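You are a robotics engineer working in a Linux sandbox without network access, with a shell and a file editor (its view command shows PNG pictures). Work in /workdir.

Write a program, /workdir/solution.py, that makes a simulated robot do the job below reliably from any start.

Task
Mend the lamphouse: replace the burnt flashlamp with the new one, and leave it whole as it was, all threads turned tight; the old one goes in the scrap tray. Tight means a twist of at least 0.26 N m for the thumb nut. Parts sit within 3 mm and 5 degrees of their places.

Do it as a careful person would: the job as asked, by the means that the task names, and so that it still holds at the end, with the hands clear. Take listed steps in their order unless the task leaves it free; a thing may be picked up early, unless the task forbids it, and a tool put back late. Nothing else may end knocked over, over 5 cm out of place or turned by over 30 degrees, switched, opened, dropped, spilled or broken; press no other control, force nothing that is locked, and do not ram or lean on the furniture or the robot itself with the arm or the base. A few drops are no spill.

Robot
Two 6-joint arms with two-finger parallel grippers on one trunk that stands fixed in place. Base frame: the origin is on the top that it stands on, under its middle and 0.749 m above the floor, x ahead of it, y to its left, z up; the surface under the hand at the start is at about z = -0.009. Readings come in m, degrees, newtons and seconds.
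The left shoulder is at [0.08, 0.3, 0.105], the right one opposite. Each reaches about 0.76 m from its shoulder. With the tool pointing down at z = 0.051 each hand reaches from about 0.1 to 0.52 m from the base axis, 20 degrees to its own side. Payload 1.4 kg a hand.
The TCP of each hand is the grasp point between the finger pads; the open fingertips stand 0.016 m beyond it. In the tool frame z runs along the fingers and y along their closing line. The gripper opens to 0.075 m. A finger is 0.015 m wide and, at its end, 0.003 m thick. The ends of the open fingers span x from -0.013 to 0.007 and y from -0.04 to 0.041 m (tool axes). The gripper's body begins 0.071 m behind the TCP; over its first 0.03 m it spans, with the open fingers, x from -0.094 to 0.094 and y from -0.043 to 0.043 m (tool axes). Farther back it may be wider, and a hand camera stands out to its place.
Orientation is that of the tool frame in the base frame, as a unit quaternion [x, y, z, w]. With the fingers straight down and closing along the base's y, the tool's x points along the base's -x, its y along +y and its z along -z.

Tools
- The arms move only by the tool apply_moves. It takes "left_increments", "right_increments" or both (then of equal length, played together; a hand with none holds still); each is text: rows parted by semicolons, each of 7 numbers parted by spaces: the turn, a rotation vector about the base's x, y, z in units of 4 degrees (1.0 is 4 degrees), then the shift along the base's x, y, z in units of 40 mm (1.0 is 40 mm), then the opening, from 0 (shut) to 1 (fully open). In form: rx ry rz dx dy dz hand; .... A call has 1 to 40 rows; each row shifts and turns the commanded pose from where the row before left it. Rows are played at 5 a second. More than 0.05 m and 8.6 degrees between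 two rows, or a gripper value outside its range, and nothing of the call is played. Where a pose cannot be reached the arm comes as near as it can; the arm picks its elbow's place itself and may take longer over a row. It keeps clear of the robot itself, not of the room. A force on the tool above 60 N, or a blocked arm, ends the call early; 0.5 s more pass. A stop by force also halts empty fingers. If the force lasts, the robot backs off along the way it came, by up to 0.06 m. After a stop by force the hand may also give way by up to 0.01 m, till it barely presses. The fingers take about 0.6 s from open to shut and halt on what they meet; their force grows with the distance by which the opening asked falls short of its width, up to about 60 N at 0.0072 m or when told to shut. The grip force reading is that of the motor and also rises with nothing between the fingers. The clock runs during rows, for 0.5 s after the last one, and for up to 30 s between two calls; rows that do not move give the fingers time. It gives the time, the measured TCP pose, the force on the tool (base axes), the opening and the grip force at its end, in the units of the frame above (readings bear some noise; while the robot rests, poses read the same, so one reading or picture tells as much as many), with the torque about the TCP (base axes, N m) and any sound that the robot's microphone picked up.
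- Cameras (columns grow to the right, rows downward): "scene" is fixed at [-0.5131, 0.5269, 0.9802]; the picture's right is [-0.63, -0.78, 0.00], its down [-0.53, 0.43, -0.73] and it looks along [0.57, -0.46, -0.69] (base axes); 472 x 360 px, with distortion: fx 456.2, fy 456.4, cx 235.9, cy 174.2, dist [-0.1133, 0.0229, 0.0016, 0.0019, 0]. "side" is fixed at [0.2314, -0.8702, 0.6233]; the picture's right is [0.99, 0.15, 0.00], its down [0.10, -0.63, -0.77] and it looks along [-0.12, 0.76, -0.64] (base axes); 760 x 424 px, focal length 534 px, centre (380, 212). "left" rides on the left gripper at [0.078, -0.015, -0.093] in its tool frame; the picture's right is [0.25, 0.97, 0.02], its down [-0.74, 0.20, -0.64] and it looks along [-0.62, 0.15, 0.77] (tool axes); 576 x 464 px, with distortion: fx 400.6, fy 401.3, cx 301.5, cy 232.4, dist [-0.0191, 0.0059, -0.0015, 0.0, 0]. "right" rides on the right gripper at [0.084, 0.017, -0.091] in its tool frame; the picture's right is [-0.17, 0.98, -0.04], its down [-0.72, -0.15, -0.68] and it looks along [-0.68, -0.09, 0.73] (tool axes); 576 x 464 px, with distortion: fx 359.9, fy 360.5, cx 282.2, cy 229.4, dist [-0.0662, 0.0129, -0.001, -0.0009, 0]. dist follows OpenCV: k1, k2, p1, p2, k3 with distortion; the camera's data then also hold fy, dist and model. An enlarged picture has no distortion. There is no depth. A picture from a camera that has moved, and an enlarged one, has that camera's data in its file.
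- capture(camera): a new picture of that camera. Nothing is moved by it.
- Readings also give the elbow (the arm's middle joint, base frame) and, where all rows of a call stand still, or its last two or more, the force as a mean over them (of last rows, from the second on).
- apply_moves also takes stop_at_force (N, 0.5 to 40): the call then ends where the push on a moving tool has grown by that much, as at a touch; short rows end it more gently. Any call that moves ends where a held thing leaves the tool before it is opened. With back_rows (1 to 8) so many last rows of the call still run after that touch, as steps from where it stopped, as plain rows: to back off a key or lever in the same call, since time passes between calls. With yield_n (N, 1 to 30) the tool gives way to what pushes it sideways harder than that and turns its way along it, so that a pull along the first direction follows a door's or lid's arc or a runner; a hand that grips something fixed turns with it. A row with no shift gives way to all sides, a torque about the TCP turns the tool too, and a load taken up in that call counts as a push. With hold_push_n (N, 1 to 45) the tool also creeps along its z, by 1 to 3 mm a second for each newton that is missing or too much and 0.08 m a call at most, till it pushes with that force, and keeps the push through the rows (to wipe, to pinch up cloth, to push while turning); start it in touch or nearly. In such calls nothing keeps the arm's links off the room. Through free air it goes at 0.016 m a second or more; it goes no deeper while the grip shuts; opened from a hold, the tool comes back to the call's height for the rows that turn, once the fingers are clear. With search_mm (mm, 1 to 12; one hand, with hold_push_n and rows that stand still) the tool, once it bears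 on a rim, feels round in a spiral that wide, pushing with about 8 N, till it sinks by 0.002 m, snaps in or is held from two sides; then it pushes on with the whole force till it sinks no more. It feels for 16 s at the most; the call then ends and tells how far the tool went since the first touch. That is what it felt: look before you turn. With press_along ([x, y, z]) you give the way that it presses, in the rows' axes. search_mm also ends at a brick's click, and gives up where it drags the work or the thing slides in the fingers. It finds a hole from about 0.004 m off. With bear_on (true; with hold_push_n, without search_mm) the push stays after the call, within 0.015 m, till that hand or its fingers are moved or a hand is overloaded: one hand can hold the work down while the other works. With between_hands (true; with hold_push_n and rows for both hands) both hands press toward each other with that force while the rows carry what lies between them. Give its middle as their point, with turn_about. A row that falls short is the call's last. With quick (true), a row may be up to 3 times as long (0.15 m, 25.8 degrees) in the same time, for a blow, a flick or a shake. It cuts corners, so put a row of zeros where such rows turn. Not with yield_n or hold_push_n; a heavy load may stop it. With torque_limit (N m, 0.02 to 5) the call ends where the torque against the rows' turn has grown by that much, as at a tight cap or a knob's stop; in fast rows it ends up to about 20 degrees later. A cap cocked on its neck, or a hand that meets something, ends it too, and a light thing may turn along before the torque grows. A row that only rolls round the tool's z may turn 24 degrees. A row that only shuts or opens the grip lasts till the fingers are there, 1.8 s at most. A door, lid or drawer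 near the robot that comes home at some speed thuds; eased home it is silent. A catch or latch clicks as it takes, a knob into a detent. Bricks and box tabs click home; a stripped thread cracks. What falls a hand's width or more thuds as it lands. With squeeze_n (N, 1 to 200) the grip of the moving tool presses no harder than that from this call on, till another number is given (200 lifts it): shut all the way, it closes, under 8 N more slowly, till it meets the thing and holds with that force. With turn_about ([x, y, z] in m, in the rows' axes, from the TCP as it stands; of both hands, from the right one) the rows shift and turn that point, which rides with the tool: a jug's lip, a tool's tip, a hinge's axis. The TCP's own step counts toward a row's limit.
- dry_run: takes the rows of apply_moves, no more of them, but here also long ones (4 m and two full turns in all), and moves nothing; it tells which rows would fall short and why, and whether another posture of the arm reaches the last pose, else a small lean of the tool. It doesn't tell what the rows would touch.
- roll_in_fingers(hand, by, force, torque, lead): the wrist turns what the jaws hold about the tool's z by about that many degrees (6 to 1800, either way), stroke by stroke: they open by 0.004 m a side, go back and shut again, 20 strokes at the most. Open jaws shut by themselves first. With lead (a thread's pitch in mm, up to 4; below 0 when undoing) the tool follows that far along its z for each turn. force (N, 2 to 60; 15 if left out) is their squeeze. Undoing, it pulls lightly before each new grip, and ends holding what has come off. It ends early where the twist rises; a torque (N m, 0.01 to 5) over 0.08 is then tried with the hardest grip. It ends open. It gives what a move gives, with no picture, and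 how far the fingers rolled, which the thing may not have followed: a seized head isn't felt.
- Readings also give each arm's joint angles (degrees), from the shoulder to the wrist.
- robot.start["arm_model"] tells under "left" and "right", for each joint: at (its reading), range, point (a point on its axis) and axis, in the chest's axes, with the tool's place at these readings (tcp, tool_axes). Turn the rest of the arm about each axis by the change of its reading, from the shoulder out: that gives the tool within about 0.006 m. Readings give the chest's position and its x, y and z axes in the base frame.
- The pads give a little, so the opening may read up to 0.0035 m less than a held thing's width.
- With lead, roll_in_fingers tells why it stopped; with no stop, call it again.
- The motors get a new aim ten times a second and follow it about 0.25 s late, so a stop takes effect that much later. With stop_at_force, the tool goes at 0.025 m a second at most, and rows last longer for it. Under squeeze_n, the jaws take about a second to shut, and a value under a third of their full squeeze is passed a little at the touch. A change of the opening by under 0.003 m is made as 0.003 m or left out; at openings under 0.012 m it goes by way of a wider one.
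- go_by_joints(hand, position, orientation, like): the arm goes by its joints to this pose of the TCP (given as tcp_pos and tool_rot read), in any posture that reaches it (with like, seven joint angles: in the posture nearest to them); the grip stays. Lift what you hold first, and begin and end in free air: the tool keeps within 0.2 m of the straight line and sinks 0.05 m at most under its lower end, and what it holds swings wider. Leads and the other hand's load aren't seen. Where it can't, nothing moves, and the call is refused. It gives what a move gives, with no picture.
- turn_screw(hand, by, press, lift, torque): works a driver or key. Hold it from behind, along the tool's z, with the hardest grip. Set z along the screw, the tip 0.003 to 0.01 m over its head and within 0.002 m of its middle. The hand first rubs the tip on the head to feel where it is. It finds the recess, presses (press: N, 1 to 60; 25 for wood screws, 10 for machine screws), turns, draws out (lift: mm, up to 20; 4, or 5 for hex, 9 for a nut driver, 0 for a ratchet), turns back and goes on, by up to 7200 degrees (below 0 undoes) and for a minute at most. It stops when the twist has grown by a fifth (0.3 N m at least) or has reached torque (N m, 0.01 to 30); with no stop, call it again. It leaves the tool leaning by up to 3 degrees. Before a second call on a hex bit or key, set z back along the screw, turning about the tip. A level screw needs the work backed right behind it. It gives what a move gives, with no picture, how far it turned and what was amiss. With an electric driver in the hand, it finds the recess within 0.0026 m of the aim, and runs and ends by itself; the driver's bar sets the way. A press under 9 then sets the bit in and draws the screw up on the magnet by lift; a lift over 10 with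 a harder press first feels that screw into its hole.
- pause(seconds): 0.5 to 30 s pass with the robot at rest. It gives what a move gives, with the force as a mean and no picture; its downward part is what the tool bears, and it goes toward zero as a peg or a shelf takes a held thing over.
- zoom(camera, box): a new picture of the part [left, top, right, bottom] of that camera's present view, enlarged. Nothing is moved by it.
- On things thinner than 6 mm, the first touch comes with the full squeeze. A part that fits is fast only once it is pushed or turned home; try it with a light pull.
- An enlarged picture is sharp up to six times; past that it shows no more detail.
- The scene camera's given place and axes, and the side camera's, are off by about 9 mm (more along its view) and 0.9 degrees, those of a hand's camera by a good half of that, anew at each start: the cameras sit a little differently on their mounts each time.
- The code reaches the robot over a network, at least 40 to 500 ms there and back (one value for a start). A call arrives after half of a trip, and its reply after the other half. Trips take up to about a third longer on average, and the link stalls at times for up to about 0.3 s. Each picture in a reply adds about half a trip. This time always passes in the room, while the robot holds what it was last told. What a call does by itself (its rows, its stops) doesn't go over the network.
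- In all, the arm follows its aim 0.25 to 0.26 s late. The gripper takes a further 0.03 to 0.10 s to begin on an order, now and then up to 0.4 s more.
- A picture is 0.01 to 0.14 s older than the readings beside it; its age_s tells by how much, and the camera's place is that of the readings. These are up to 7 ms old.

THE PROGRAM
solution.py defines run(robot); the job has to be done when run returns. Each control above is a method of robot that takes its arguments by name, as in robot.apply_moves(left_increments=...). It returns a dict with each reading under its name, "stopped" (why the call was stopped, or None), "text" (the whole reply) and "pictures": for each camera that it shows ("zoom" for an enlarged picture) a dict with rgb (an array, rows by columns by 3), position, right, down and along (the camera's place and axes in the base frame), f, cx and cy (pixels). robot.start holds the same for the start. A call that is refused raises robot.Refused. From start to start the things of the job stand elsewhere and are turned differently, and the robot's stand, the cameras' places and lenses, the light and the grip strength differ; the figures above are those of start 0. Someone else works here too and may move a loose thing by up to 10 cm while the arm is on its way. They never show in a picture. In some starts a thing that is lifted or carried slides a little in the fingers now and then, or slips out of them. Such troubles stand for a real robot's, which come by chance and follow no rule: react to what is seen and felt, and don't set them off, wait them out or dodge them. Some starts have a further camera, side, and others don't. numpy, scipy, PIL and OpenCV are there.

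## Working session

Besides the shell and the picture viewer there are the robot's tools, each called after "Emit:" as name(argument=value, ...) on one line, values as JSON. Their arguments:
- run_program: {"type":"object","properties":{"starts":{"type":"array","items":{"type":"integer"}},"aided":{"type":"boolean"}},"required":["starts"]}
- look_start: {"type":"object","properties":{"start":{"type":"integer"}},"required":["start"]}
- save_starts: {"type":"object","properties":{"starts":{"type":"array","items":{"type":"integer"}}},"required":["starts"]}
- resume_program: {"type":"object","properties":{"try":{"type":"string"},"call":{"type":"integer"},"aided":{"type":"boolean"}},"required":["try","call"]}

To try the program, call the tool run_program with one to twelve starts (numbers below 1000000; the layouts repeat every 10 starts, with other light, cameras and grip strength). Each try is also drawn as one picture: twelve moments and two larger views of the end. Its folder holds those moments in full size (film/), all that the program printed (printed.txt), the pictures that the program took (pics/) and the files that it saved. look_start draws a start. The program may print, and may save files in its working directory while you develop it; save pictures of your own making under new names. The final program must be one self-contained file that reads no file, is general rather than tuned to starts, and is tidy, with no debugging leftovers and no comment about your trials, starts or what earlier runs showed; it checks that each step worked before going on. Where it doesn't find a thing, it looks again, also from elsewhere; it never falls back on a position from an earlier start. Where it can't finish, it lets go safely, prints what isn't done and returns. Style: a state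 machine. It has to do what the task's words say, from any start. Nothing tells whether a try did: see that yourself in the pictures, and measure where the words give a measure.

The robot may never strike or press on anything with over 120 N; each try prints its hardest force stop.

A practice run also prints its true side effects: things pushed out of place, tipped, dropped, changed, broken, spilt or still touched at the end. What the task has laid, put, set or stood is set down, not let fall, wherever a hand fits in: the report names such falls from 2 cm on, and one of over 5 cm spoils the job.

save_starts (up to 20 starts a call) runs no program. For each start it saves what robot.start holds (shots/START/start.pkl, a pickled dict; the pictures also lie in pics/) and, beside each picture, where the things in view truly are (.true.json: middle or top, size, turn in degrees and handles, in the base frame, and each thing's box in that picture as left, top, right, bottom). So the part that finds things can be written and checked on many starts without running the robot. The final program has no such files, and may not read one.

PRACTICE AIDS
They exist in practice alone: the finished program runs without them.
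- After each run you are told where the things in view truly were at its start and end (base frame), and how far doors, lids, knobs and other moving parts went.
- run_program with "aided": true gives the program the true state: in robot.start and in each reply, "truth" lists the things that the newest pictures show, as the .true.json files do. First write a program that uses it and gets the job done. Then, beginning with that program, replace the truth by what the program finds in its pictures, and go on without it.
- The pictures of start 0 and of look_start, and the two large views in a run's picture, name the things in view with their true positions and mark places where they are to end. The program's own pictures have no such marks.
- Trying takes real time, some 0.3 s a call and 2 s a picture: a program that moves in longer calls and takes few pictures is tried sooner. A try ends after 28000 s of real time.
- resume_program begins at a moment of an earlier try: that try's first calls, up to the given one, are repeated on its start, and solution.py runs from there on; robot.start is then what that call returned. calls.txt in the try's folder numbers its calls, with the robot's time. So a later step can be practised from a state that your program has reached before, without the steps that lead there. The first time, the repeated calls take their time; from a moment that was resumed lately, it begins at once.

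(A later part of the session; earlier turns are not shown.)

```bash
cd /workdir && cat src/30_vision.py src/40_belief.py
```

```text
# ----------------------------------------------------------------------------- pictures

def looks_like(rgb, stuff):
    """From 0 to 1, how well colours suit a stuff."""
    r, g, b = np.moveaxis(rgb + 2.0, -1, 0)
    if stuff == ORANGE:
        return ramp(b / r, 0.55, 0.35) * ramp(g / r, 0.75, 0.6) * ramp((g - b) / r, 0.05, 0.13)
    if stuff == GOLD:
        return ramp(b / r, 0.68, 0.48) * ramp(g / r, 0.52, 0.64)
    if stuff == BLUE:
        return ramp(r / b, 0.78, 0.58)
    if stuff == RED:
        return ramp(g / r, 0.68, 0.52) * ramp(b / r, 0.75, 0.6) * ramp((g - b) / r, 0.19, 0.11)
    if stuff in (DARK, HAND):
        most, least = np.maximum(np.maximum(r, g), b), np.minimum(np.minimum(r, g), b)
        return ramp(most, 170, 120) * ramp((least + 8) / (most + 8), 0.42, 0.62)
    return np.ones_like(r)


class Picture:
    """A picture with its lens, and the place that the robot gives for its camera."""

    def __init__(self, data, gain=None):
        rgb = np.asarray(data["rgb"], np.float32)
        if gain is None:
            level = np.percentile(rgb, 75, axis=(0, 1))
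            gain = 170 / np.clip(level, 0.94 * level.mean(), 1.06 * level.mean())
        self.gain = np.float32(gain)
        self.rgb = cv2.GaussianBlur(rgb * self.gain, (0, 0), 0.7)
        self.size = np.array(self.rgb.shape[1::-1])
        self.focal = np.array([data["f"], data.get("fy", data["f"])], float)
        self.centre = np.array([data["cx"], data["cy"]], float) - 0.5
        self.dist = np.array(data.get("dist", np.zeros(5)), float)
        axes = np.array([data["right"], data["down"], data["along"]], float).T
        self.given = pose(data["position"], Rotation.from_matrix(axes).as_matrix())

    def project(self, points):
        """Pixels of points in the camera's frame."""
        points = np.asarray(points, float)
        x, y = np.moveaxis(np.clip(points[..., :2] / np.maximum(points[..., 2:], 1e-4), -1.6, 1.6), -1, 0)
        k1, k2, p1, p2, k3 = self.dist
        rr = x * x + y * y
        grow = 1 + rr * (k1 + rr * (k2 + rr * k3))
        bent = np.stack([x * grow + 2 * p1 * x * y + p2 * (rr + 2 * x * x),
                         y * grow + p1 * (rr + 2 * y * y) + 2 * p2 * x * y], -1)
        return bent * self.focal + self.centre

    def rays(self, pixels):
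        """Unit rays in the camera's frame."""
        plain = (np.reshape(pixels, (-1, 1, 2)) - self.centre) / self.focal
        straight = cv2.undistortPoints(plain, np.eye(3), self.dist)[:, 0]
        return unit(np.column_stack([straight, np.ones(len(straight))]))

    def shows(self, pixels, margin=3):
        return ((pixels > margin) & (pixels < self.size - 1 - margin)).all(-1)

    def colours(self, pixels):
        return cv2.remap(self.rgb, pixels.astype(np.float32), None, cv2.INTER_LINEAR,
                         borderMode=cv2.BORDER_REPLICATE)


def first_hit(placed, rays):
    """Depth and stuff along rays, among pairs of a solid and its map into the camera's frame."""
    nearest, met = np.full(len(rays), np.inf), np.full(len(rays), ROOM)
    for solid, T in placed:
        back = np.linalg.inv(T)
        depth, stuff = solid.hit(back[:3, 3], rays @ back[:3, :3].T)
        met = np.where(depth < nearest, stuff, met)
        nearest = np.minimum(depth, nearest)
    return nearest, met


class Outline:
    """The edge points of one solid that should show in a picture, and the picture's edges near them."""

    STEP = 5.0
    CHOICES = 5

    def __init__(self, picture, solid, T, placed):
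        eye = np.linalg.inv(T)[:3, 3]
        rows = solid.edges_from(eye)
        to_eye = unit(eye - rows[:, :3])
        facing = np.stack([(to_eye * rows[:, 6:9]).sum(1), (to_eye * rows[:, 9:12]).sum(1)], 1)
        points = apply(T, rows[:, :3])
        pixels = picture.project(points)
        run = picture.project(points + rows[:, 3:6] @ T[:3, :3].T * rows[:, 14:15]) - pixels
        keep = (facing.max(1) > 0) & (points[:, 2] > 0.02) & picture.shows(pixels)
        way = np.cumsum(norm(run) * keep) // self.STEP
        keep &= np.diff(way, prepend=0) > 0
        rows, points, pixels, run, facing = rows[keep], points[keep], pixels[keep], run[keep], facing[keep]
        self.count = len(rows)
        if not self.count:
            return
        normal = unit(run[:, ::-1] * (1, -1))
        outward = picture.project(points + (rows[:, 6:9] + rows[:, 9:12]) @ T[:3, :3].T * 1e-4) - pixels
        normal *= np.where((normal * outward).sum(1) < 0, -1, 1)[:, None]
        depth, behind = first_hit(placed, picture.rays(pixels + normal))
        distance = norm(points)
        stuff = rows[:, 12].astype(int)
        keep = depth > distance * (1 - 2.5 / picture.focal[0]) - 0.5 * MM
        keep &= ~(np.isin(stuff, (DARK, HAND)) & (behind == HAND))
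        behind = np.where(facing.min(1) > 0, stuff, behind)
        keep &= (stuff != RED) | (behind != RED)
        self.count = int(keep.sum())
        if not self.count:
            return
        self.picture, self.local, self.points = picture, rows[keep, :3], points[keep]
        self.pixels, self.normal, self.stuff, self.edge = pixels[keep], normal[keep], stuff[keep], rows[keep, 15]
        self.behind, self.lengthwise = behind[keep], np.abs(rows[keep, 3]) > 0.7
        _, edge, members = np.unique(self.edge, return_inverse=True, return_counts=True)
        self.weight = rows[keep, 13] * np.where(self.behind == self.stuff, 0.4, 1.0) / (1 + members[edge] / 15)
        self.stuff[(facing[keep].max(1) < 0.35) & np.isin(self.stuff, (GOLD, ORANGE, BLUE, RED))] = PLAIN
        self.blur = np.hypot(0.7, 0.15 * MM * picture.focal[0] / np.median(distance))

    def search(self, reach):
        """The strongest fitting changes of colour along each point's normal."""
        reach = int(np.ceil(reach))
        steps = np.arange(-reach - 3, reach + 4)[None, :, None]
        line = self.pixels[:, None] + steps * self.normal[:, None]
        tangent = self.normal[:, None, ::-1] * (1, -1)
        rgb = np.mean([self.picture.colours(line + k * tangent) for k in (-2, -1, 0, 1, 2)], 0)
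        slope = norm(rgb[:, 3:-1] - rgb[:, 1:-3])
        inner, outer = rgb[:, :-4], rgb[:, 4:]
        strength = slope / (slope + 4 + 0.04 * (inner + outer).mean(2))
        for stuff in np.unique(self.stuff):
            own = self.stuff == stuff
            strength[own] *= 0.05 + 0.95 * looks_like(inner[own], stuff)
        for stuff in (ORANGE, BLUE, DARK):
            beyond = self.behind == stuff
            strength[beyond] *= 0.3 + 0.7 * looks_like(outer[beyond], stuff)
        for stuff in (ORANGE, BLUE, GOLD, RED):
            ends = (self.stuff == stuff) & (self.behind != stuff)
            strength[ends] *= 1 - 0.7 * looks_like(outer[ends], stuff)
        dark = np.isin(self.stuff, (DARK, HAND)) & (self.behind == ROOM)
        strength[dark] *= np.where(outer[dark].sum(2) > inner[dark].sum(2), 1, 0.15)
        before, here, after = slope[:, :-2], slope[:, 1:-1], slope[:, 2:]
        strength = strength[:, 1:-1] * ((here > before) & (here >= after)) * ramp(here, 2, 6)
        place = np.arange(-reach, reach + 1) + 0.5 * (after - before) / np.maximum(2 * here - before - after, 1e-6)
        best = np.argsort(-strength, 1)[:, :self.CHOICES]
        self.strength = np.take_along_axis(strength, best, 1)
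        self.place = np.clip(np.take_along_axis(place, best, 1), -reach - 1, reach + 1)

    def slopes(self, changes):
        """How the points move along their normals with each change (3 x 4 x n) of the solid's map."""
        lens = np.stack([((self.picture.project(self.points + 1e-5 * axis) - self.pixels) * self.normal).sum(1)
                         for axis in np.eye(3)], 1) / 1e-5
        local = np.column_stack([self.local, np.ones(self.count)])
        return (lens[:, :, None] * local[:, None]).reshape(-1, 12) @ changes.reshape(12, -1)

    def support(self):
        """From 0 to 1 for each point, whether an edge lies where it is expected."""
        self.search(3 * self.blur)
        return ramp((self.strength * np.exp(-0.5 * (self.place / self.blur) ** 2)).max(1), 0.1, 0.3)


def align(slopes, place, strength, weight, prior_mean, starts, widths):
    """Finds the step that puts most points on edges; its prior is the unit normal law.

    Returns the step, and the trust that each point earns."""
    steps = np.array(starts, float)
    eye = np.eye(slopes.shape[1])
    for width in widths:
        miss = place - (steps @ slopes.T)[:, :, None]
        pull = strength * np.exp(-0.5 * np.minimum((miss / width) ** 2, 60))
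        total = pull.sum(2) + 1e-12
        target = (pull * place).sum(2) / total
        trust = weight * total / (total + 0.08)
        weighted = slopes.T * (trust / width ** 2)[:, None]
        steps = np.linalg.solve(weighted @ slopes + eye, weighted @ target[:, :, None] + prior_mean[:, None])[:, :, 0]
    best = np.argmax((weight * np.log(pull.max(2) + 0.08)).sum(1) - 0.5 * ((steps - prior_mean) ** 2).sum(1))
    return steps[best], trust[best]


# ----------------------------------------------------------------------------- what the robot believes

class Belief:
    """One Kalman filter over the errors of arms and cameras, the parts' scale and the things' poses."""

    def __init__(self):
        self.x, self.P = np.zeros(0), np.zeros((0, 0))
        self.random = np.random.default_rng(0)
        self.table_slot = self.add([0.008])

    def add(self, sigma):
        slot = slice(len(self.x), len(self.x) + len(sigma))
        self.x, self.P = np.pad(self.x, (0, len(sigma))), np.pad(self.P, (0, len(sigma)))
        self.loosen(slot, sigma)
        return slot

    def loosen(self, slot, sigma, keep=1.0):
        """Keeps that share of what is known of a slot, and adds doubt."""
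        self.x, self.P = self.x.copy(), self.P.copy()
        self.x[slot] *= keep
        self.P[slot] *= keep
        self.P[:, slot] *= keep
        self.P[slot, slot] += np.diag(np.square(sigma))

    def value(self, slot, x=None):
        return (self.x if x is None else x)[..., slot]

    def pose(self, x=None):
        """The frame of the table's top."""
        return pose(EZ * (self.value(self.table_slot, x) - 0.007))

    def match(self, picture, camera, things, screens, within):
        """Fits the things' edges to those within that distance. Nothing is believed until the Match is accepted."""
        def seen(x, which):
            back = inv(camera.pose(x))
            return np.array([back @ thing.placed(x) for thing in which])

        def outlines(x):
            placed = list(zip([thing.solid for thing in things + screens], seen(x, things + screens)))
            return [Outline(picture, solid, T, placed) for solid, T in placed[:len(things)]]

        root = np.linalg.cholesky(self.P + 1e-14 * np.eye(len(self.x)))
        z, reach = np.zeros(len(self.x)), None
        while True:
            x = self.x + root @ z
            lines = outlines(x)
            shown = [k for k, line in enumerate(lines) if line.count]
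            if sum(line.count for line in lines) < 12:
                return Match(self, things, lines)
            changes = np.moveaxis(seen(x + 1e-3 * root.T, things) - seen(x, things)[:, None], 1, -1)[:, :3] / 1e-3
            slopes = np.vstack([lines[k].slopes(changes[k]) for k in shown])
            blur = np.mean([lines[k].blur for k in shown])
            widest = np.clip(within * picture.focal[0] / np.median(norm(lines[shown[0]].points)), 8, 80)
            reach = reach / 2.2 if reach else np.clip(2.5 * np.percentile(norm(slopes), 85), 6 * blur, widest)
            for k in shown:
                lines[k].search(max(reach, 3 * blur))
            place, strength, weight = [np.concatenate([getattr(lines[k], name) for k in shown])
                                       for name in ("place", "strength", "weight")]
            ways = np.linalg.eigh(slopes.T @ slopes)[1][:, -6 * len(shown):]
            slopes = slopes @ ways
            starts = self.random.normal(size=(int(2 * reach) if reach > 4 * blur else 0, ways.shape[1]))
            starts *= np.minimum(1.2, 0.4 * reach / np.sqrt(np.square(starts @ slopes.T).mean(1)))[:, None]
            step, trust = align(slopes, place, strength, weight, -z @ ways,
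                                np.vstack([np.zeros(ways.shape[1]), starts]),
                                np.geomspace(max(reach / 4, blur), max(reach / 25, blur), 14))
            z = z + ways @ step
            if reach < 3 * blur:
                break
        x = self.x + root @ z
        known = ways @ ((slopes.T * (0.5 * trust / blur ** 2)) @ slopes) @ ways.T
        return Match(self, things, outlines(x), x, root @ np.linalg.solve(np.eye(len(z)) + known, root.T), norm(z))


class Match:
    """A fit to one picture: the belief it leads to, and which of the expected edges were found."""

    def __init__(self, belief, things, lines, x=None, P=None, surprise=0.0):
        self.belief, self.lines, self.x, self.P, self.surprise = belief, lines, x, P, surprise
        self.tally = {thing: np.zeros((2, 2)) for thing in things}
        for thing, line in zip(things, lines):
            if line.count and x is not None:
                groups = np.stack([line.lengthwise, ~line.lengthwise], 1)
                self.tally[thing] = np.array([line.weight * line.support(), line.weight]) @ groups

    def count(self, *things):
        """The edges found and expected, each lengthwise and crosswise."""
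        return sum(self.tally[thing] for thing in things or self.tally)

    def share(self, *things):
        found, expected = self.count(*things)
        return ((found + 3 * found.sum() / (expected.sum() + 0.5)) / (expected + 3)).min()

    def merit(self):
        found, expected = self.count().sum(1)
        return 2 * found - expected

    def beats(self, other, share):
        """Whether it finds clearly more edges than another fit does."""
        return self.merit() > other.merit() + 2 + share * min(self.count()[1].sum(), 30)

    def good(self, least):
        return self.share() >= least and self.surprise < 7

    def accept(self):
        self.belief.x, self.belief.P = self.x, (self.P + self.P.T) / 2


class Thing:
    """A solid whose pose is known against a parent: the table, another thing or a hand.

    Without a parent it has yet to be found. size is the slot of its scale. Its mark is the patch
    of colour by which it is sought: stuff, length, width and height over the table in mm. It is
    sought within a quarter turn of its heading."""

    def __init__(self, belief, name, solid, size, mark=None):
        self.belief, self.name, self.solid, self.size, self.mark = belief, name, solid, size, mark
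        self.parent, self.base, self.heading = None, np.eye(4), -TURN / 4
        self.slot = belief.add(spread(1, 1))

    def put(self, parent, base, sigma):
        """Against another thing, base is given at scale 1."""
        self.parent, self.base = parent, base
        self.belief.loosen(self.slot, sigma, keep=0)

    def doubt(self, shift, turn):
        self.belief.loosen(self.slot, spread(shift, turn))

    def scales(self, x=None):
        return np.ones(3) + self.belief.value(self.size, x)

    def scale(self):
        return self.scales().mean()

    def spot(self, base, x=None):
        """The pose in the room of a place on this thing."""
        return self.pose(x) @ pose(self.scales(x) * base[..., :3, 3], base[..., :3, :3])

    def pose(self, x=None):
        origin = self.parent.spot(self.base, x) if isinstance(self.parent, Thing) else self.parent.pose(x) @ self.base
        return origin @ nudge(self.belief.value(self.slot, x))

    def placed(self, x=None):
        """The map from the solid's own measures into the room."""
        return self.pose(x) @ pose(R=self.scales(x)[..., None] * np.eye(3))

    def rim(self, step=0.015):
        return apply(self.placed(), self.solid.frame(step))

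    def distance(self, points):
        return self.solid.distance(apply(np.linalg.inv(self.placed()), points)) * self.scale()

    def lift(self):
        """How far over the table its frame is when it lies there."""
        return max(-self.solid.bounds()[0][2], 0) * EZ

    def lowest(self):
        """The thing at the bottom of the pile that this one is in."""
        return self.parent.lowest() if isinstance(self.parent, Thing) else self


class Part(Thing):
    """A thing that the hands take, by its width and with the fingertips at the height tips.

    It belongs at seat on the lamphouse, and is guided for the last way down, which is entry.
    sway tells how much it tends to shift and tip between the fingers."""

    def __init__(self, *described, seat, entry, width, tips, squeeze, sway=1.0, round_about=False):
        super().__init__(*described)
        self.seat, self.entry, self.width, self.tips, self.squeeze = pose(seat), entry, width, tips, squeeze
        self.turns = spin(EZ, np.linspace(0, TURN, 18 if round_about else 2, endpoint=False))
        self.sway, self.haunts = sway, []

    def opening(self):
        return self.width * self.scale() + 0.015


class Camera:
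    """A camera on an arm or in the room, whose given place is a little off."""

    def __init__(self, robot, belief, name, arm=None):
        self.robot, self.belief, self.name, self.arm = robot, belief, name, arm
        self.lens = Picture(robot.capture(camera=name)["pictures"][name])
        self.mount = inv(arm.read_pose(arm.q)) @ self.lens.given if arm else self.lens.given
        self.slot = belief.add(spread((4, 4, 6), 0.3) if arm else spread((7, 7, 12), 0.9))

    def pose(self, x=None, q=None):
        bracket = self.arm.pose(x, q) @ inv(Arm.TO_FINGERS) if self.arm else np.eye(4)
        return bracket @ self.mount @ nudge(self.belief.value(self.slot, x))

    def shoot(self, points=None):
        """A new picture, enlarged around these points of the room if there are any."""
        if points is None:
            data = self.robot.capture(camera=self.name)["pictures"][self.name]
        else:
            size = self.lens.size
            pixels = np.clip(self.lens.project(apply(inv(self.pose()), points)), 0, size)
            half = size / 2 * np.clip(((np.ptp(pixels, axis=0) + 30) / size).max(), 1 / 6, 0.9)
            middle = np.clip((pixels.min(0) + pixels.max(0)) / 2, half, size - half)
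            box = [int(v) for v in (*(middle - half), *(middle + half))]
            data = self.robot.zoom(camera=self.name, box=box)["pictures"]["zoom"]
        picture = Picture(data, self.lens.gain)
        if self.arm:
            self.arm.note(picture.given @ inv(self.mount))
        return picture
```

```bash
cd /workdir && cat src/50_arm.py src/55_view.py src/60_room.py
```

```text
# ----------------------------------------------------------------------------- the arms

OPEN = 0.075
FINGERTIP = 0.0202


class Arm:
    """One arm. A read pose is what its motors tell; pose() is where the fingers are believed to be.

    The joints are soft and have friction, so they come to rest short of their aim."""

    TO_FINGERS = pose((0, 0.0005, -0.0034))
    SLACK = np.array([0.18, 0, 0, 0.05, 0.08, 0.05]) * DEG
    PLAY = np.array([0.12, 0.06, 0.06, 0.12, 0.12, 0.12]) * DEG
    STIFFNESS = np.array([80, 80, 80, 10, 10, 10])
    WOBBLE = spread(0.25, 0.06)

    def __init__(self, robot, belief, side):
        self.robot, self.belief, self.side, self.name = robot, belief, side, side + " hand"
        model = robot.start["arm_model"][side]
        self.joints = [k for k, axis in enumerate(model["axis"]) if np.any(axis)]
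        chest = np.array(robot.start["chest position"]).round(3)
        self.axes = unit(np.array(model["axis"])[self.joints])
        self.points = np.array(model["point"])[self.joints] + chest
        self.origin = np.array(model["at"])[self.joints] * DEG
        self.limits = np.array(model["range"])[self.joints] * DEG
        self.tool = pose(model["tcp"] + chest, Rotation.from_matrix(np.array(model["tool_axes"]).T).as_matrix())
        self.base = self.points[0] * (1, 1, 0)
        self.zero_slot = belief.add(np.array([1.5, 1, 1, 2, 2, 2]) * DEG)
        self.gain_slot = belief.add([0.005, 0.015, 0.015, 0.015, 0.008, 0.003])
        self.slack_slot = belief.add(np.array([0.06, 0.03, 0.03, 0.07, 0.07, 0.07]) * DEG)
        self.base_slot = belief.add(spread((1, 1, 3), 0.15))
        self.tool_slot = belief.add(spread(1, 0.15))
        self.play_slot = belief.add(self.PLAY)
        self.wobble_slot = belief.add(self.WOBBLE)
        self.q, self.heading, self.sag, self.held = self.origin, np.zeros(6), np.zeros(6), None
        self.take(robot.start)
        self.aim, self.asked = self.q, self.gap
        self.reaim()
        self.camera = Camera(robot, belief, side, self)

    # Where things are for given joint angles

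    def links(self, q):
        """How each link has moved from its place in the arm's model."""
        R = rot((q - self.origin)[..., None] * self.axes)
        moved = pose(self.points - (R @ self.points[..., None])[..., 0], R)
        for k in range(1, 6):
            moved[..., k, :, :] = moved[..., k - 1, :, :] @ moved[..., k, :, :]
        return moved

    def true_links(self, x=None, q=None):
        q, value = self.q if q is None else q, self.belief.value
        true = (q + value(self.zero_slot, x) + value(self.gain_slot, x) * (q - self.origin) + value(self.play_slot, x)
                - (self.SLACK + value(self.slack_slot, x)) * self.heading)
        foot = pose(self.base) @ nudge(value(self.base_slot, x)) @ pose(-self.base)
        return foot[..., None, :, :] @ self.links(true)

    def read_pose(self, q):
        return self.links(q)[..., -1, :, :] @ self.tool

    def fingers(self, x=None):
        value = self.belief.value
        return self.tool @ self.TO_FINGERS @ nudge(value(self.tool_slot, x) + value(self.wobble_slot, x))

    def pose(self, x=None, q=None):
        return self.true_links(x, q)[..., -1, :, :] @ self.fingers(x)

    placed = pose

    def levers(self, links):
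        """For each joint, how the tool shifts and turns with it."""
        axes = (links[..., :3, :3] @ self.axes[..., None])[..., 0]
        points = (links[..., :3, :3] @ self.points[..., None])[..., 0] + links[..., :3, 3]
        return np.concatenate([np.cross(axes, (links[..., -1:, :, :] @ self.tool)[..., :3, 3] - points), axes], -1)

    def solve(self, target, q=None, read=False):
        """The joint readings that bring the fingers to poses; far beyond the limits where there are none."""
        if q is None:
            way, sense = bearing(target[..., :3, 3] - self.base), self.axes[0, 2]
            roll = wrap(bearing(target[..., 0]) - way - np.pi)
            q = np.stack(np.broadcast_arrays(sense * way, 0.2, 1.7, 1.2, np.pi / 2, -sense * roll), -1)
        tool = self.tool if read else self.fingers()
        for _ in range(14):
            links = self.links(q) if read else self.true_links(q=q)
            T = links[..., -1, :, :] @ tool
            miss = np.concatenate([(target - T)[..., :3, 3], rotvec(target @ inv(T))], -1)
            there = np.abs(miss).max(-1, keepdims=True) < 2e-5
            if there.all():
                break
            J = self.levers(links)
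            step = np.linalg.solve(J @ J.swapaxes(-1, -2) + 1e-6 * np.eye(6), J @ miss[..., None])[..., 0]
            q = q + step / np.maximum(1, np.abs(step).max(-1, keepdims=True) / 0.5)
        return np.where(there, q, TURN)

    def leeway(self, q):
        """The angle that is left to the nearest joint limit."""
        return np.minimum(q - self.limits[:, 0], self.limits[:, 1] - q).min(-1)

    def within_limits(self, q, margin):
        return np.clip(q, self.limits[:, 0] + margin, self.limits[:, 1] - margin)

    def limb(self, q, link, count):
        """Points along the upper arm (link 1) or the forearm (link 2)."""
        return apply(self.true_links(q=q)[..., link, :, :], np.linspace(*self.points[link:link + 2], count))

    def forearm(self, q):
        """The centres of balls that cover the forearm and the wrist's motor."""
        motor = apply(self.true_links(q=q)[..., 3, :, :], self.points[4:5])
        return np.concatenate([self.limb(q, 2, 6), motor], -2)

    def balls(self, gap=None):
        return hand_balls(max(self.gap, self.asked) if gap is None else gap, self.camera.mount[1, 3])

    def bulk(self, q, gap=None):
        """The centres and radii of balls that cover the hand and the arm."""
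        balls = self.balls(gap)
        centres = np.concatenate([apply(self.pose(q=q), balls[:, :3]), self.limb(q, 1, 6), self.forearm(q)], -2)
        return centres, np.pad(balls[:, 3], (0, 13), constant_values=0.045)

    def hold(self):
        """The pose of the held thing in the tool's frame."""
        return inv(self.pose()) @ self.held.pose()

    def lead_for(self, force, torque=(0, 0, 0), q=None):
        """How far the aim has to lead for the tool to press in this way."""
        return self.levers(self.true_links(q=q)) @ np.concatenate([force, torque]) / self.STIFFNESS

    def push(self):
        """The force with which the joints press the tool down, friction included."""
        return -np.linalg.solve(self.levers(self.true_links()), self.STIFFNESS * (self.aim - self.q - self.sag))[2]

    # Readings

    def note(self, read):
        self.passes(self.solve(read, self.q, read=True))

    def passes(self, q):
        self.heading = np.clip(self.heading + (q - self.q) / (0.2 * DEG), -1, 1)
        self.q = q

    def take(self, reply, lead_in=None):
        """Takes in the readings of a reply; lead_in is the way that the joints last went."""
        def reading(name):
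            return reply[f"{self.side}_{name}"]

        q = self.solve(pose(reading("tcp_pos"), Rotation.from_quat(reading("tool_rot")).as_matrix()),
                       np.array(reading("joint angles"))[self.joints] * DEG, read=True)
        keep = 0.95 * np.exp(-np.abs(q - self.q).max() / (25 * DEG))
        self.belief.loosen(self.play_slot, self.PLAY * np.sqrt(1 - keep ** 2), keep)
        self.belief.loosen(self.wobble_slot, self.WOBBLE * np.sqrt(1 - keep ** 2), keep)
        self.belief.loosen(self.zero_slot, np.full(6, 0.005 * DEG))
        if lead_in is not None:
            self.passes(q - lead_in)
        self.passes(q)
        self.gap, self.twist = reading("finger_gap"), reading("ft_torque")[2]
        self.solid = finger_shape(self.gap)

    # Moves

    def rows(self, aims, gaps):
        """The text for rows of joint angles and openings, from the present aim on."""
        T = self.read_pose(np.vstack([self.aim, aims]))
        rows = np.column_stack([rotvec(T[1:] @ inv(T[:-1])) / (4 * DEG), np.diff(T[:, :3, 3], axis=0) / 0.04,
                                np.clip(np.broadcast_to(gaps, len(aims)) / OPEN, 0, 1)])
        return {f"{self.side}_increments": "; ".join(" ".join(f"{v:.5f}" for v in row) for row in rows)}

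    def play(self, aims, gaps=None, **options):
        """Plays rows of joint angles and openings. Tells why the robot stopped, or None."""
        aims = self.within_limits(np.array(aims), 0.6 * DEG)
        gaps = np.full(len(aims), self.asked if gaps is None else gaps, float)
        jump = offset(self.read_pose(self.aim), self.read_pose(aims[0])) / (3 if options.get("quick") else 1)
        more = int(max(norm(jump[:3]) / 0.045, norm(jump[3:]) / (8 * DEG)))
        aims = np.vstack([np.linspace(self.aim, aims[0], more + 2)[1:-1], aims])
        gaps = np.pad(gaps, (more, 0), constant_values=self.asked)
        for first in range(0, len(aims), 40):
            some = slice(first, first + 40)
            reply = self.robot.apply_moves(**self.rows(aims[some], gaps[some]), **options)
            last_way = aims[some][-1] - aims[some][-4:][0]
            self.take(reply, last_way * (np.abs(last_way) > DEG))
            self.aim, self.asked = aims[some][-1], gaps[some][-1]
            if reply["stopped"] or any("out of reach" in key for key in reply):
                self.aim, self.adrift = self.q, True
                return reply["stopped"] or "out of reach"
        return None

    def refuses(self, path):
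        """Whether the robot would fall short anywhere along a path of joint angles."""
        reply = self.robot.dry_run(**self.rows(path[::-1][::len(path) // 40 + 1][::-1], self.asked))
        return any("fall short" in key for key in reply)

    def reaim(self):
        """In free air: tells the robot the aim anew, as stops and rows that fall short set its own one off."""
        angles = np.zeros(7)
        angles[self.joints] = self.aim / DEG
        self.adrift, here = False, self.read_pose(self.aim)
        try:
            self.take(self.robot.go_by_joints(hand=self.side, position=here[:3, 3].tolist(), like=angles.tolist(),
                                              orientation=Rotation.from_matrix(here[:3, :3]).as_quat().tolist()))
        except self.robot.Refused:
            self.adrift = True

    def trace(self, poses):
        """Joint angles along poses of the fingers."""
        path = self.solve(poses)
        if self.leeway(path).min() < -DEG:
            raise Trouble(f"the {self.name} can't reach")
        return path

    def upward(self, start, height):
        """Joint angles on the way up from a pose; the tool leans where the wrist can't keep it straight."""
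        path = self.solve(between(start, raised(start, height), 0.008))
        path = path[self.leeway(path) > -25 * DEG]
        if not len(path):
            raise Trouble(f"the {self.name} can't reach")
        return self.within_limits(path, 2 * DEG)

    def follow(self, path, **options):
        """Goes along joint angles through free air."""
        fading = np.clip(1 - np.arange(1, len(path) + 1) / 3, 0, 1)[:, None]
        aims = path + self.sag + fading * (self.aim - self.q - self.sag)
        stopped = self.play(np.vstack([aims, path[-1] + self.sag]), **options)
        if stopped:
            raise Trouble(f"the {self.name} was stopped: {stopped}")

    def move(self, target, pace=0.015, **options):
        """Goes straight to a pose, by pace metres a row."""
        self.follow(self.trace(between(self.pose(), target, pace)), **options)

    def steer(self, target, pace=0.005, free=True):
        """Goes straight to a pose and keeps the aim ahead by what the joints lag.

        In free air, a joint that has to turn back is relieved of its lead at once."""
        path = self.trace(between(self.pose(), target, pace, 4 * DEG))
        lead, miss = self.aim - self.q, path[-1] - self.q
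        if free:
            lead = np.where((miss * (lead - self.sag) < 0) & (np.abs(miss) > 0.04 * DEG), self.sag, lead)
        stopped = self.play(np.vstack([path, path[-1]]) + np.clip(lead, -3.5 * DEG, 3.5 * DEG))
        if stopped:
            raise Trouble(f"the {self.name} was stopped: {stopped}")

    def settle(self, target, within=0.5 * MM, tries=6):
        """In free air: creeps on against the joints' friction till the fingers are over or at the target."""
        for _ in range(tries):
            miss = offset(self.pose(), target) * (1, 1, 0.5, 0.03, 0.04, 0.08)
            if max(norm(miss[:3]), norm(miss[3:])) < within:
                return
            self.steer(target)

    def grip(self, gap, **options):
        self.play([self.aim] * 2, gap, **options)


# ----------------------------------------------------------------------------- seeking things in a picture

CELL = 0.004
CHART = np.stack(np.meshgrid(np.arange(-0.1, 0.55, CELL), np.arange(-0.65, 0.65, CELL), 0, indexing="ij"), -1)[:, :, 0]


def peaks(score, least, size, count=3):
    """The indices of the highest summits."""
    at = np.argwhere((score == ndimage.maximum_filter(score, size)) & (score > least))
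    return at[np.argsort(-score[tuple(at.T)])[:count]]


class View:
    """A picture, read as a chart of the table."""

    def __init__(self, room, camera, points=None):
        self.room, self.camera, self.picture = room, camera, camera.shoot(points)

    def chart(self, height, skip=()):
        """The colours at this height over the table, and where nothing known but skip hides them."""
        T = self.camera.pose()
        points = apply(self.room.belief.pose(), CHART + height * EZ)
        local = apply(inv(T), points)
        pixels = self.picture.project(local)
        shown = self.picture.shows(pixels) & (local[..., 2] > 0.03)
        rays, distance = unit(local[shown]), norm(local[shown])
        screens = [(thing.solid, inv(T) @ thing.placed()) for thing in self.room.screens(skip)]
        clear = first_hit(screens, rays)[0] > distance + 0.03
        for arm in [arm for arm in self.room.arms if arm is not self.camera.arm]:
            for centre in apply(inv(T), np.vstack([arm.limb(arm.q, link, 8) for link in (1, 2)])):
                along = np.clip(rays @ centre, 0, distance)
                clear &= centre @ centre - along * (2 * rays @ centre - along) > 0.045 ** 2
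        shown[shown] = clear
        return self.picture.colours(pixels), shown

    def bare(self):
        """Where the chart shows the bare table."""
        rgb, shown = self.chart(0)
        shown &= self.room.among_things()
        if shown.sum() < 500:
            return np.zeros_like(shown)
        tone = np.log((rgb + 5) / (np.percentile(rgb[shown], 60, axis=0) + 5))
        rough = ndimage.morphological_gradient(tone.mean(-1), 3)
        return shown & (np.ptp(tone, axis=-1) < 0.2) & (np.abs(tone.mean(-1) + 0.15) < 0.5) & (rough < 0.3)

    def guesses(self, thing):
        """Scores and poses on the table where the picture shows something like the thing's mark."""
        if thing.mark is None:
            return self.leaflet_guesses()
        stuff, length, width, height = thing.mark
        rgb, shown = self.chart(height * MM, self.room.pile(thing))
        like = looks_like(rgb, stuff) * shown
        if stuff in (PLAIN, DARK):
            around = cv2.medianBlur(np.clip(rgb, 0, 255).astype(np.uint8), 15).astype(float)
            like *= ramp(norm(rgb - around) / (norm(around) + 10), 0.06, 0.2 if stuff == PLAIN else 0.5)
        yaws = thing.heading + np.arange(-90, 90, 6) * DEG
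        patch = np.moveaxis(np.mgrid[-30:31, -30:31, 0:1], 0, -1)[:, :, 0] * CELL / MM
        score = []
        for yaw in yaws:
            beyond = (np.abs(patch @ rot(EZ * yaw))[..., :2] - np.array([length, width]) * thing.scale() / 2).max(-1)
            inside, ring = ramp(beyond, 2, -2), (beyond > 7) & (beyond < 18)
            score.append((cv2.filter2D(like, -1, 1.4 * inside - ring) - cv2.filter2D(0.4 * shown, -1, inside))
                         / inside.sum())
        best = np.max(score, 0)
        return [(best[i, j], flat(CHART[i, j] + thing.lift(), yaws[np.array(score)[:, i, j].argmax()]))
                for i, j in peaks(best, 0.12, 9)]

    def leaflet_guesses(self):
        """Scores and poses on the table where the picture shows something like the leaflet's print."""
        back = inv(self.camera.pose()) @ self.room.belief.pose()
        square = 0.015 * self.picture.focal[0] / norm(apply(back, (0.35, 0, 0.1)))
        grey = self.picture.rgb.min(2) + 10
        ink = 1 - grey / cv2.morphologyEx(grey, cv2.MORPH_CLOSE, np.ones((int(4.5 * square),) * 2))
        if self.camera.arm:
            ink[self.room.blind_spots(self.camera.arm)] = 0.1
        ink = cv2.GaussianBlur(ink, (0, 0), 0.35 * square)
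        printed = np.float32([[int(digit) for digit in row] for row in LEAFLET_INK.replace(".", "0").split()])
        printed = cv2.resize(printed, None, fx=2, fy=2)
        across, yaws, ranges = np.arange(-700, 700, 7.5), np.arange(-134, -45, 4) * DEG, np.arange(0.2, 0.52, 0.012)
        strip = on_leaflet(across, np.arange(296, 0, -7.5)[:, None]) * MM
        score = np.zeros((len(yaws), len(ranges), len(across) - printed.shape[1] + 1))
        for i, j in np.ndindex(score.shape[:2]):
            T = back @ spin(EZ, yaws[i]) @ pose(EY * ranges[j])
            if inv(T)[1, 3] < 0:
                pixels = self.picture.project(apply(T, strip)).astype(np.float32)
                seen = cv2.remap(ink, pixels, None, cv2.INTER_LINEAR, borderValue=0.1)
                score[i, j] = cv2.matchTemplate(seen, printed, cv2.TM_CCOEFF_NORMED)[0]
        return [(score[i, j, k], spin(EZ, yaws[i]) @ pose(((across[k] + 206) * MM, ranges[j], 0)))
                for i, j, k in peaks(score, 0.35, 5)]


# ----------------------------------------------------------------------------- the room and ways through it

JOINT_EFFORT = np.array([0.3, 0.3, 0.3, 0.15, 0.15, 0.08])


class Room:
    """The arms and all things, with the means to move among them."""

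    def __init__(self, robot):
        self.belief = belief = Belief()
        self.arms = [Arm(robot, belief, side) for side in ("left", "right")]
        self.camera = Camera(robot, belief, "scene")
        size = belief.add([0.06])
        self.stand = Thing(belief, "stand", stand_shape(), belief.add([0]))
        self.leaflet = Thing(belief, "leaflet", leaflet_shape(), belief.add([0.01, 0.03, 0.02]))
        self.tray = Thing(belief, "scrap tray", tray_shape(), belief.add([0.025, 0.018, 0.02]), (RED, 180, 102, 18))
        self.cradle = Thing(belief, "lamp cradle", cradle_shape(), size, (BLUE, 140, 50, 7))
        self.body = Thing(belief, "lamphouse", body_shape(), size, (ORANGE, 200, 46, 70))
        self.old_lamp, self.new_lamp = [
            Part(belief, which + " flashlamp", lamp_shape(), size, (PLAIN, 120, 12, 6),
                 seat=LAMP_Z * EZ, entry=0.007, width=0.010, tips=-0.009, squeeze=12, sway=0.4)
            for which in ("burnt", "new")]
        self.hood = Part(belief, "reflector hood", hood_shape(), size, (GOLD, 146, 40, 18),
                         seat=HOOD_Z * EZ, entry=0.018, width=0.0337, tips=0.005, squeeze=35)
        self.plate = Part(belief, "clamp plate", plate_shape(), size, (ORANGE, 200, 46, 8),
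                          seat=PLATE_Z * EZ, entry=STUD_TOP - PLATE_Z, width=0.0438, tips=0.0008, squeeze=45)
        self.nuts = [
            Part(belief, which + " thumb nut", nut_shape(), size, (DARK, 26, 26, 12), seat=(x, 0, NUT_Z + THREAD),
                 entry=STUD_TOP - NUT_Z - THREAD, width=0.0274, tips=0.003, squeeze=200, round_about=True)
            for which, x in (("first", -STUD_X), ("second", STUD_X))]
        self.things = [self.stand, self.leaflet, self.tray, self.cradle, self.body, self.old_lamp, self.new_lamp,
                       self.hood, self.plate, *self.nuts]
        self.working, self.bracing, self.slippery = self.arms[0], None, False
        self.stand.put(belief, pose(0.007 * EZ), spread(0, 0))
        self.postures = {arm: self.sample_postures(arm) for arm in self.arms}

    def known(self, skip=()):
        return [thing for thing in self.things if thing.lowest().parent and thing not in skip]

    def other(self, arm):
        return self.arms[arm is self.arms[0]]

    def screens(self, skip=()):
        return self.known(skip) + [arm for arm in self.arms if arm not in skip]

    def pile(self, thing):
        """The thing with all that it lies on or under."""
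        return [other for other in self.things if other.lowest() is thing.lowest()]

    def overlaps(self, thing):
        """Whether a thing is supposed to be where another one is."""
        core = apply(thing.placed(), thing.solid.frame() * (0.8, 0.6, 0)) + 0.004 * EZ
        return any(other.distance(core).min() < 0 for other in self.known(self.pile(thing)))

    def among_things(self):
        """The part of the chart that lies between the robot and the things on its table, or beside the leaflet."""
        points = [thing.rim() for thing in self.known([self.stand]) if thing.parent is self.belief]
        if self.leaflet.parent:
            points.append(apply(self.leaflet.pose(), self.leaflet.solid.frame() * (1.9, 0.8, 0)))
        sides = ConvexHull(np.vstack(points + [arm.base for arm in self.arms] + [-0.03 * EX])[:, :2]).equations
        return (CHART[..., :2] @ sides[:, :2].T + sides[:, 2]).max(-1) < 0

    @staticmethod
    def blind_spots(arm):
        """The pixels of a hand's camera that the fingers and their load cover."""
        lens, back = arm.camera.lens, inv(arm.camera.pose())
        pixels = np.stack(np.meshgrid(*[np.arange(3.5, size, 8) for size in lens.size]), -1)
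        depth, _ = first_hit([(own.solid, back @ own.placed()) for own in (arm, arm.held) if own], lens.rays(pixels))
        covered = ndimage.binary_dilation(np.isfinite(depth).reshape(pixels.shape[:2]))
        return cv2.resize(covered.astype(np.uint8), lens.size.tolist()) > 0

    def sample_postures(self, arm, count=3000):
        """Joint angles with the hand all over the table, pointing down or leaning outward."""
        way, reach, height, roll = self.belief.random.uniform((-115 * DEG, 0.13, 0.05, -112 * DEG),
                                                              (115 * DEG, 0.48, 0.21, 112 * DEG), (count, 4)).T
        places = arm.base + np.column_stack([reach * np.cos(way), reach * np.sin(way), height])
        q = arm.solve(downward(places, way + np.pi + roll), read=True)
        return arm.within_limits(q[arm.leeway(q) > -12 * DEG], 3 * DEG)

    def clearance(self, arm, q, gap=None, load=None, skip=(), table=True, shy=0.0):
        """For rows of joint angles, how far the hand, the forearm and a load keep from everything.

        load is points in the tool's frame; left out, it is the thing that the hand holds. The robot's
        own stand counts as nearer by shy."""
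        if load is None:
            load = apply(inv(arm.pose()), arm.held.rim()) if arm.held else np.zeros((0, 3))
        balls = np.vstack([arm.balls(gap), np.pad(load, ((0, 0), (0, 1)))])
        centres, radii = apply(arm.pose(q=q), balls[:, :3]), balls[:, 3]
        shoulder, elbow = np.split(arm.limb(q, 1, 2), 2, -2)
        bone = elbow - shoulder
        along = np.clip(((centres - shoulder) * bone).sum(-1) / (bone * bone).sum(-1), 0, 1)
        least = (norm(centres - shoulder - along[..., None] * bone) - radii - 0.036).min(-1)
        centres, radii = np.concatenate([centres, arm.forearm(q)], -2), np.pad(radii, (0, 7), constant_values=0.045)
        other = self.other(arm)
        theirs, sizes = other.bulk(other.q)
        points = centres.reshape(-1, 3)
        apart = points[:, 2] - self.belief.pose()[2, 3] if table else np.ones(len(points))
        near = ((points > theirs.min(0) - 0.15) & (points < theirs.max(0) + 0.15)).all(1) & (other not in skip)
        apart[near] = np.minimum(apart[near], (cdist(points[near], theirs) - sizes).min(1) - 0.01)
        berths = {self.leaflet: 0.004, self.stand: 0.004 + shy * (radii > 0)}
        apart = apart.reshape(centres.shape[:-1])
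        for thing in self.known([*skip, arm.held]):
            apart = np.minimum(apart, thing.distance(points).reshape(apart.shape) - berths.get(thing, 0))
        return np.minimum(least, (apart - radii).min(-1))

    @staticmethod
    def stretch(arm, a, b):
        """Rows of joint angles from a to b, without a."""
        T = arm.read_pose(np.linspace(a, b, 6))
        step = offset(T[:-1], T[1:])
        count = int(5 * max(norm(step[:, :3]).max() / 0.022, norm(step[:, 3:]).max() / (7 * DEG))) + 1
        return np.linspace(a, b, count + 1)[1:]

    def route(self, arm, goal, margin):
        """Rows of joint angles to a goal, by a short way that keeps well clear and carries a load low."""
        ends = np.array([arm.q, goal])
        at_ends = self.clearance(arm, ends)
        if at_ends[1] < -0.003:
            raise Trouble(f"there is no room for the {arm.name}")
        margin = min(margin, at_ends.min() - 0.002)
        postures = self.belief.random.permutation(self.postures[arm])[:900]
        lifted = np.vstack([arm.solve(raised(arm.pose(q=ends), height), ends) for height in (0.02, 0.045, 0.08)])
        nodes = np.vstack([arm.within_limits(lifted[arm.leeway(lifted) > -15 * DEG], 2 * DEG), postures])
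        nodes = np.vstack([ends, nodes[self.clearance(arm, nodes) > margin + 0.004]])
        length = cdist(nodes * JOINT_EFFORT, nodes * JOINT_EFFORT)
        height = arm.read_pose(nodes)[:, 2, 3]
        cost = length * (1 + (3 * (height + height[:, None]) if arm.held else 0)) + 0.03
        checked = np.eye(len(nodes), dtype=bool)
        for attempt in range(400):
            if attempt == 40:
                cost[(length > 0.22) & ~checked] = np.inf
            before = dijkstra(cost, indices=1, return_predecessors=True)[1]
            way = [0]
            while way[-1] > 1 or len(way) == 1:
                way.append(before[way[-1]])
            if way[-1] < 0:
                break
            legs = {(a, b): self.stretch(arm, nodes[a], nodes[b]) for a, b in zip(way, way[1:])}
            if all(checked[leg] for leg in legs):
                return np.vstack(list(legs.values()))
            for (a, b), rows in legs.items():
                if not checked[a, b]:
                    clear = self.clearance(arm, np.linspace(nodes[a], nodes[b], 2 * len(rows) + 1))
                    toll = np.inf if clear.min() < margin else 4 * ramp(clear, 0.03, 0).mean() * length[a, b]
                    cost[a, b] = cost[b, a] = cost[a, b] + toll
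                    checked[a, b] = checked[b, a] = True
        raise Trouble(f"there is no free way for the {arm.name}")

    def go(self, arm, goal):
        """Takes an arm through free air to these joint angles."""
        if arm.adrift:
            arm.reaim()
        for margin in (0.01, 0.016, 0.024):
            path = self.route(arm, goal, margin)
            if not arm.refuses(path):
                arm.follow(path)
                arm.reaim()
                arm.sag += 0.15 * (np.clip(arm.aim - arm.q, -2 * DEG, 2 * DEG) - arm.sag)
                return
        raise Trouble(f"the {arm.name} would meet the robot itself")

    def rest(self, arm):
        """Folds an arm away on its own side."""
        way, reach = combinations(np.arange(0, 100, 10) * DEG, [0.19, 0.23, 0.28])
        turned = way * np.sign(arm.base[1])
        places = arm.base + np.column_stack([reach * np.cos(turned), reach * np.sin(turned), 0.165 + 0 * way])
        q = arm.within_limits(arm.solve(downward(places, turned + np.pi), read=True), 3 * DEG)
        goal = q[np.argmax(np.minimum(self.clearance(arm, q), 0.035) - 0.01 * np.abs(way - 60 * DEG) - 0.05 * reach)]
        if np.abs(goal - arm.q).max() > 12 * DEG:
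            self.go(arm, goal)

    def make_way(self, arm):
        self.working = arm
        if self.other(arm) is not self.bracing:
            self.rest(self.other(arm))
```

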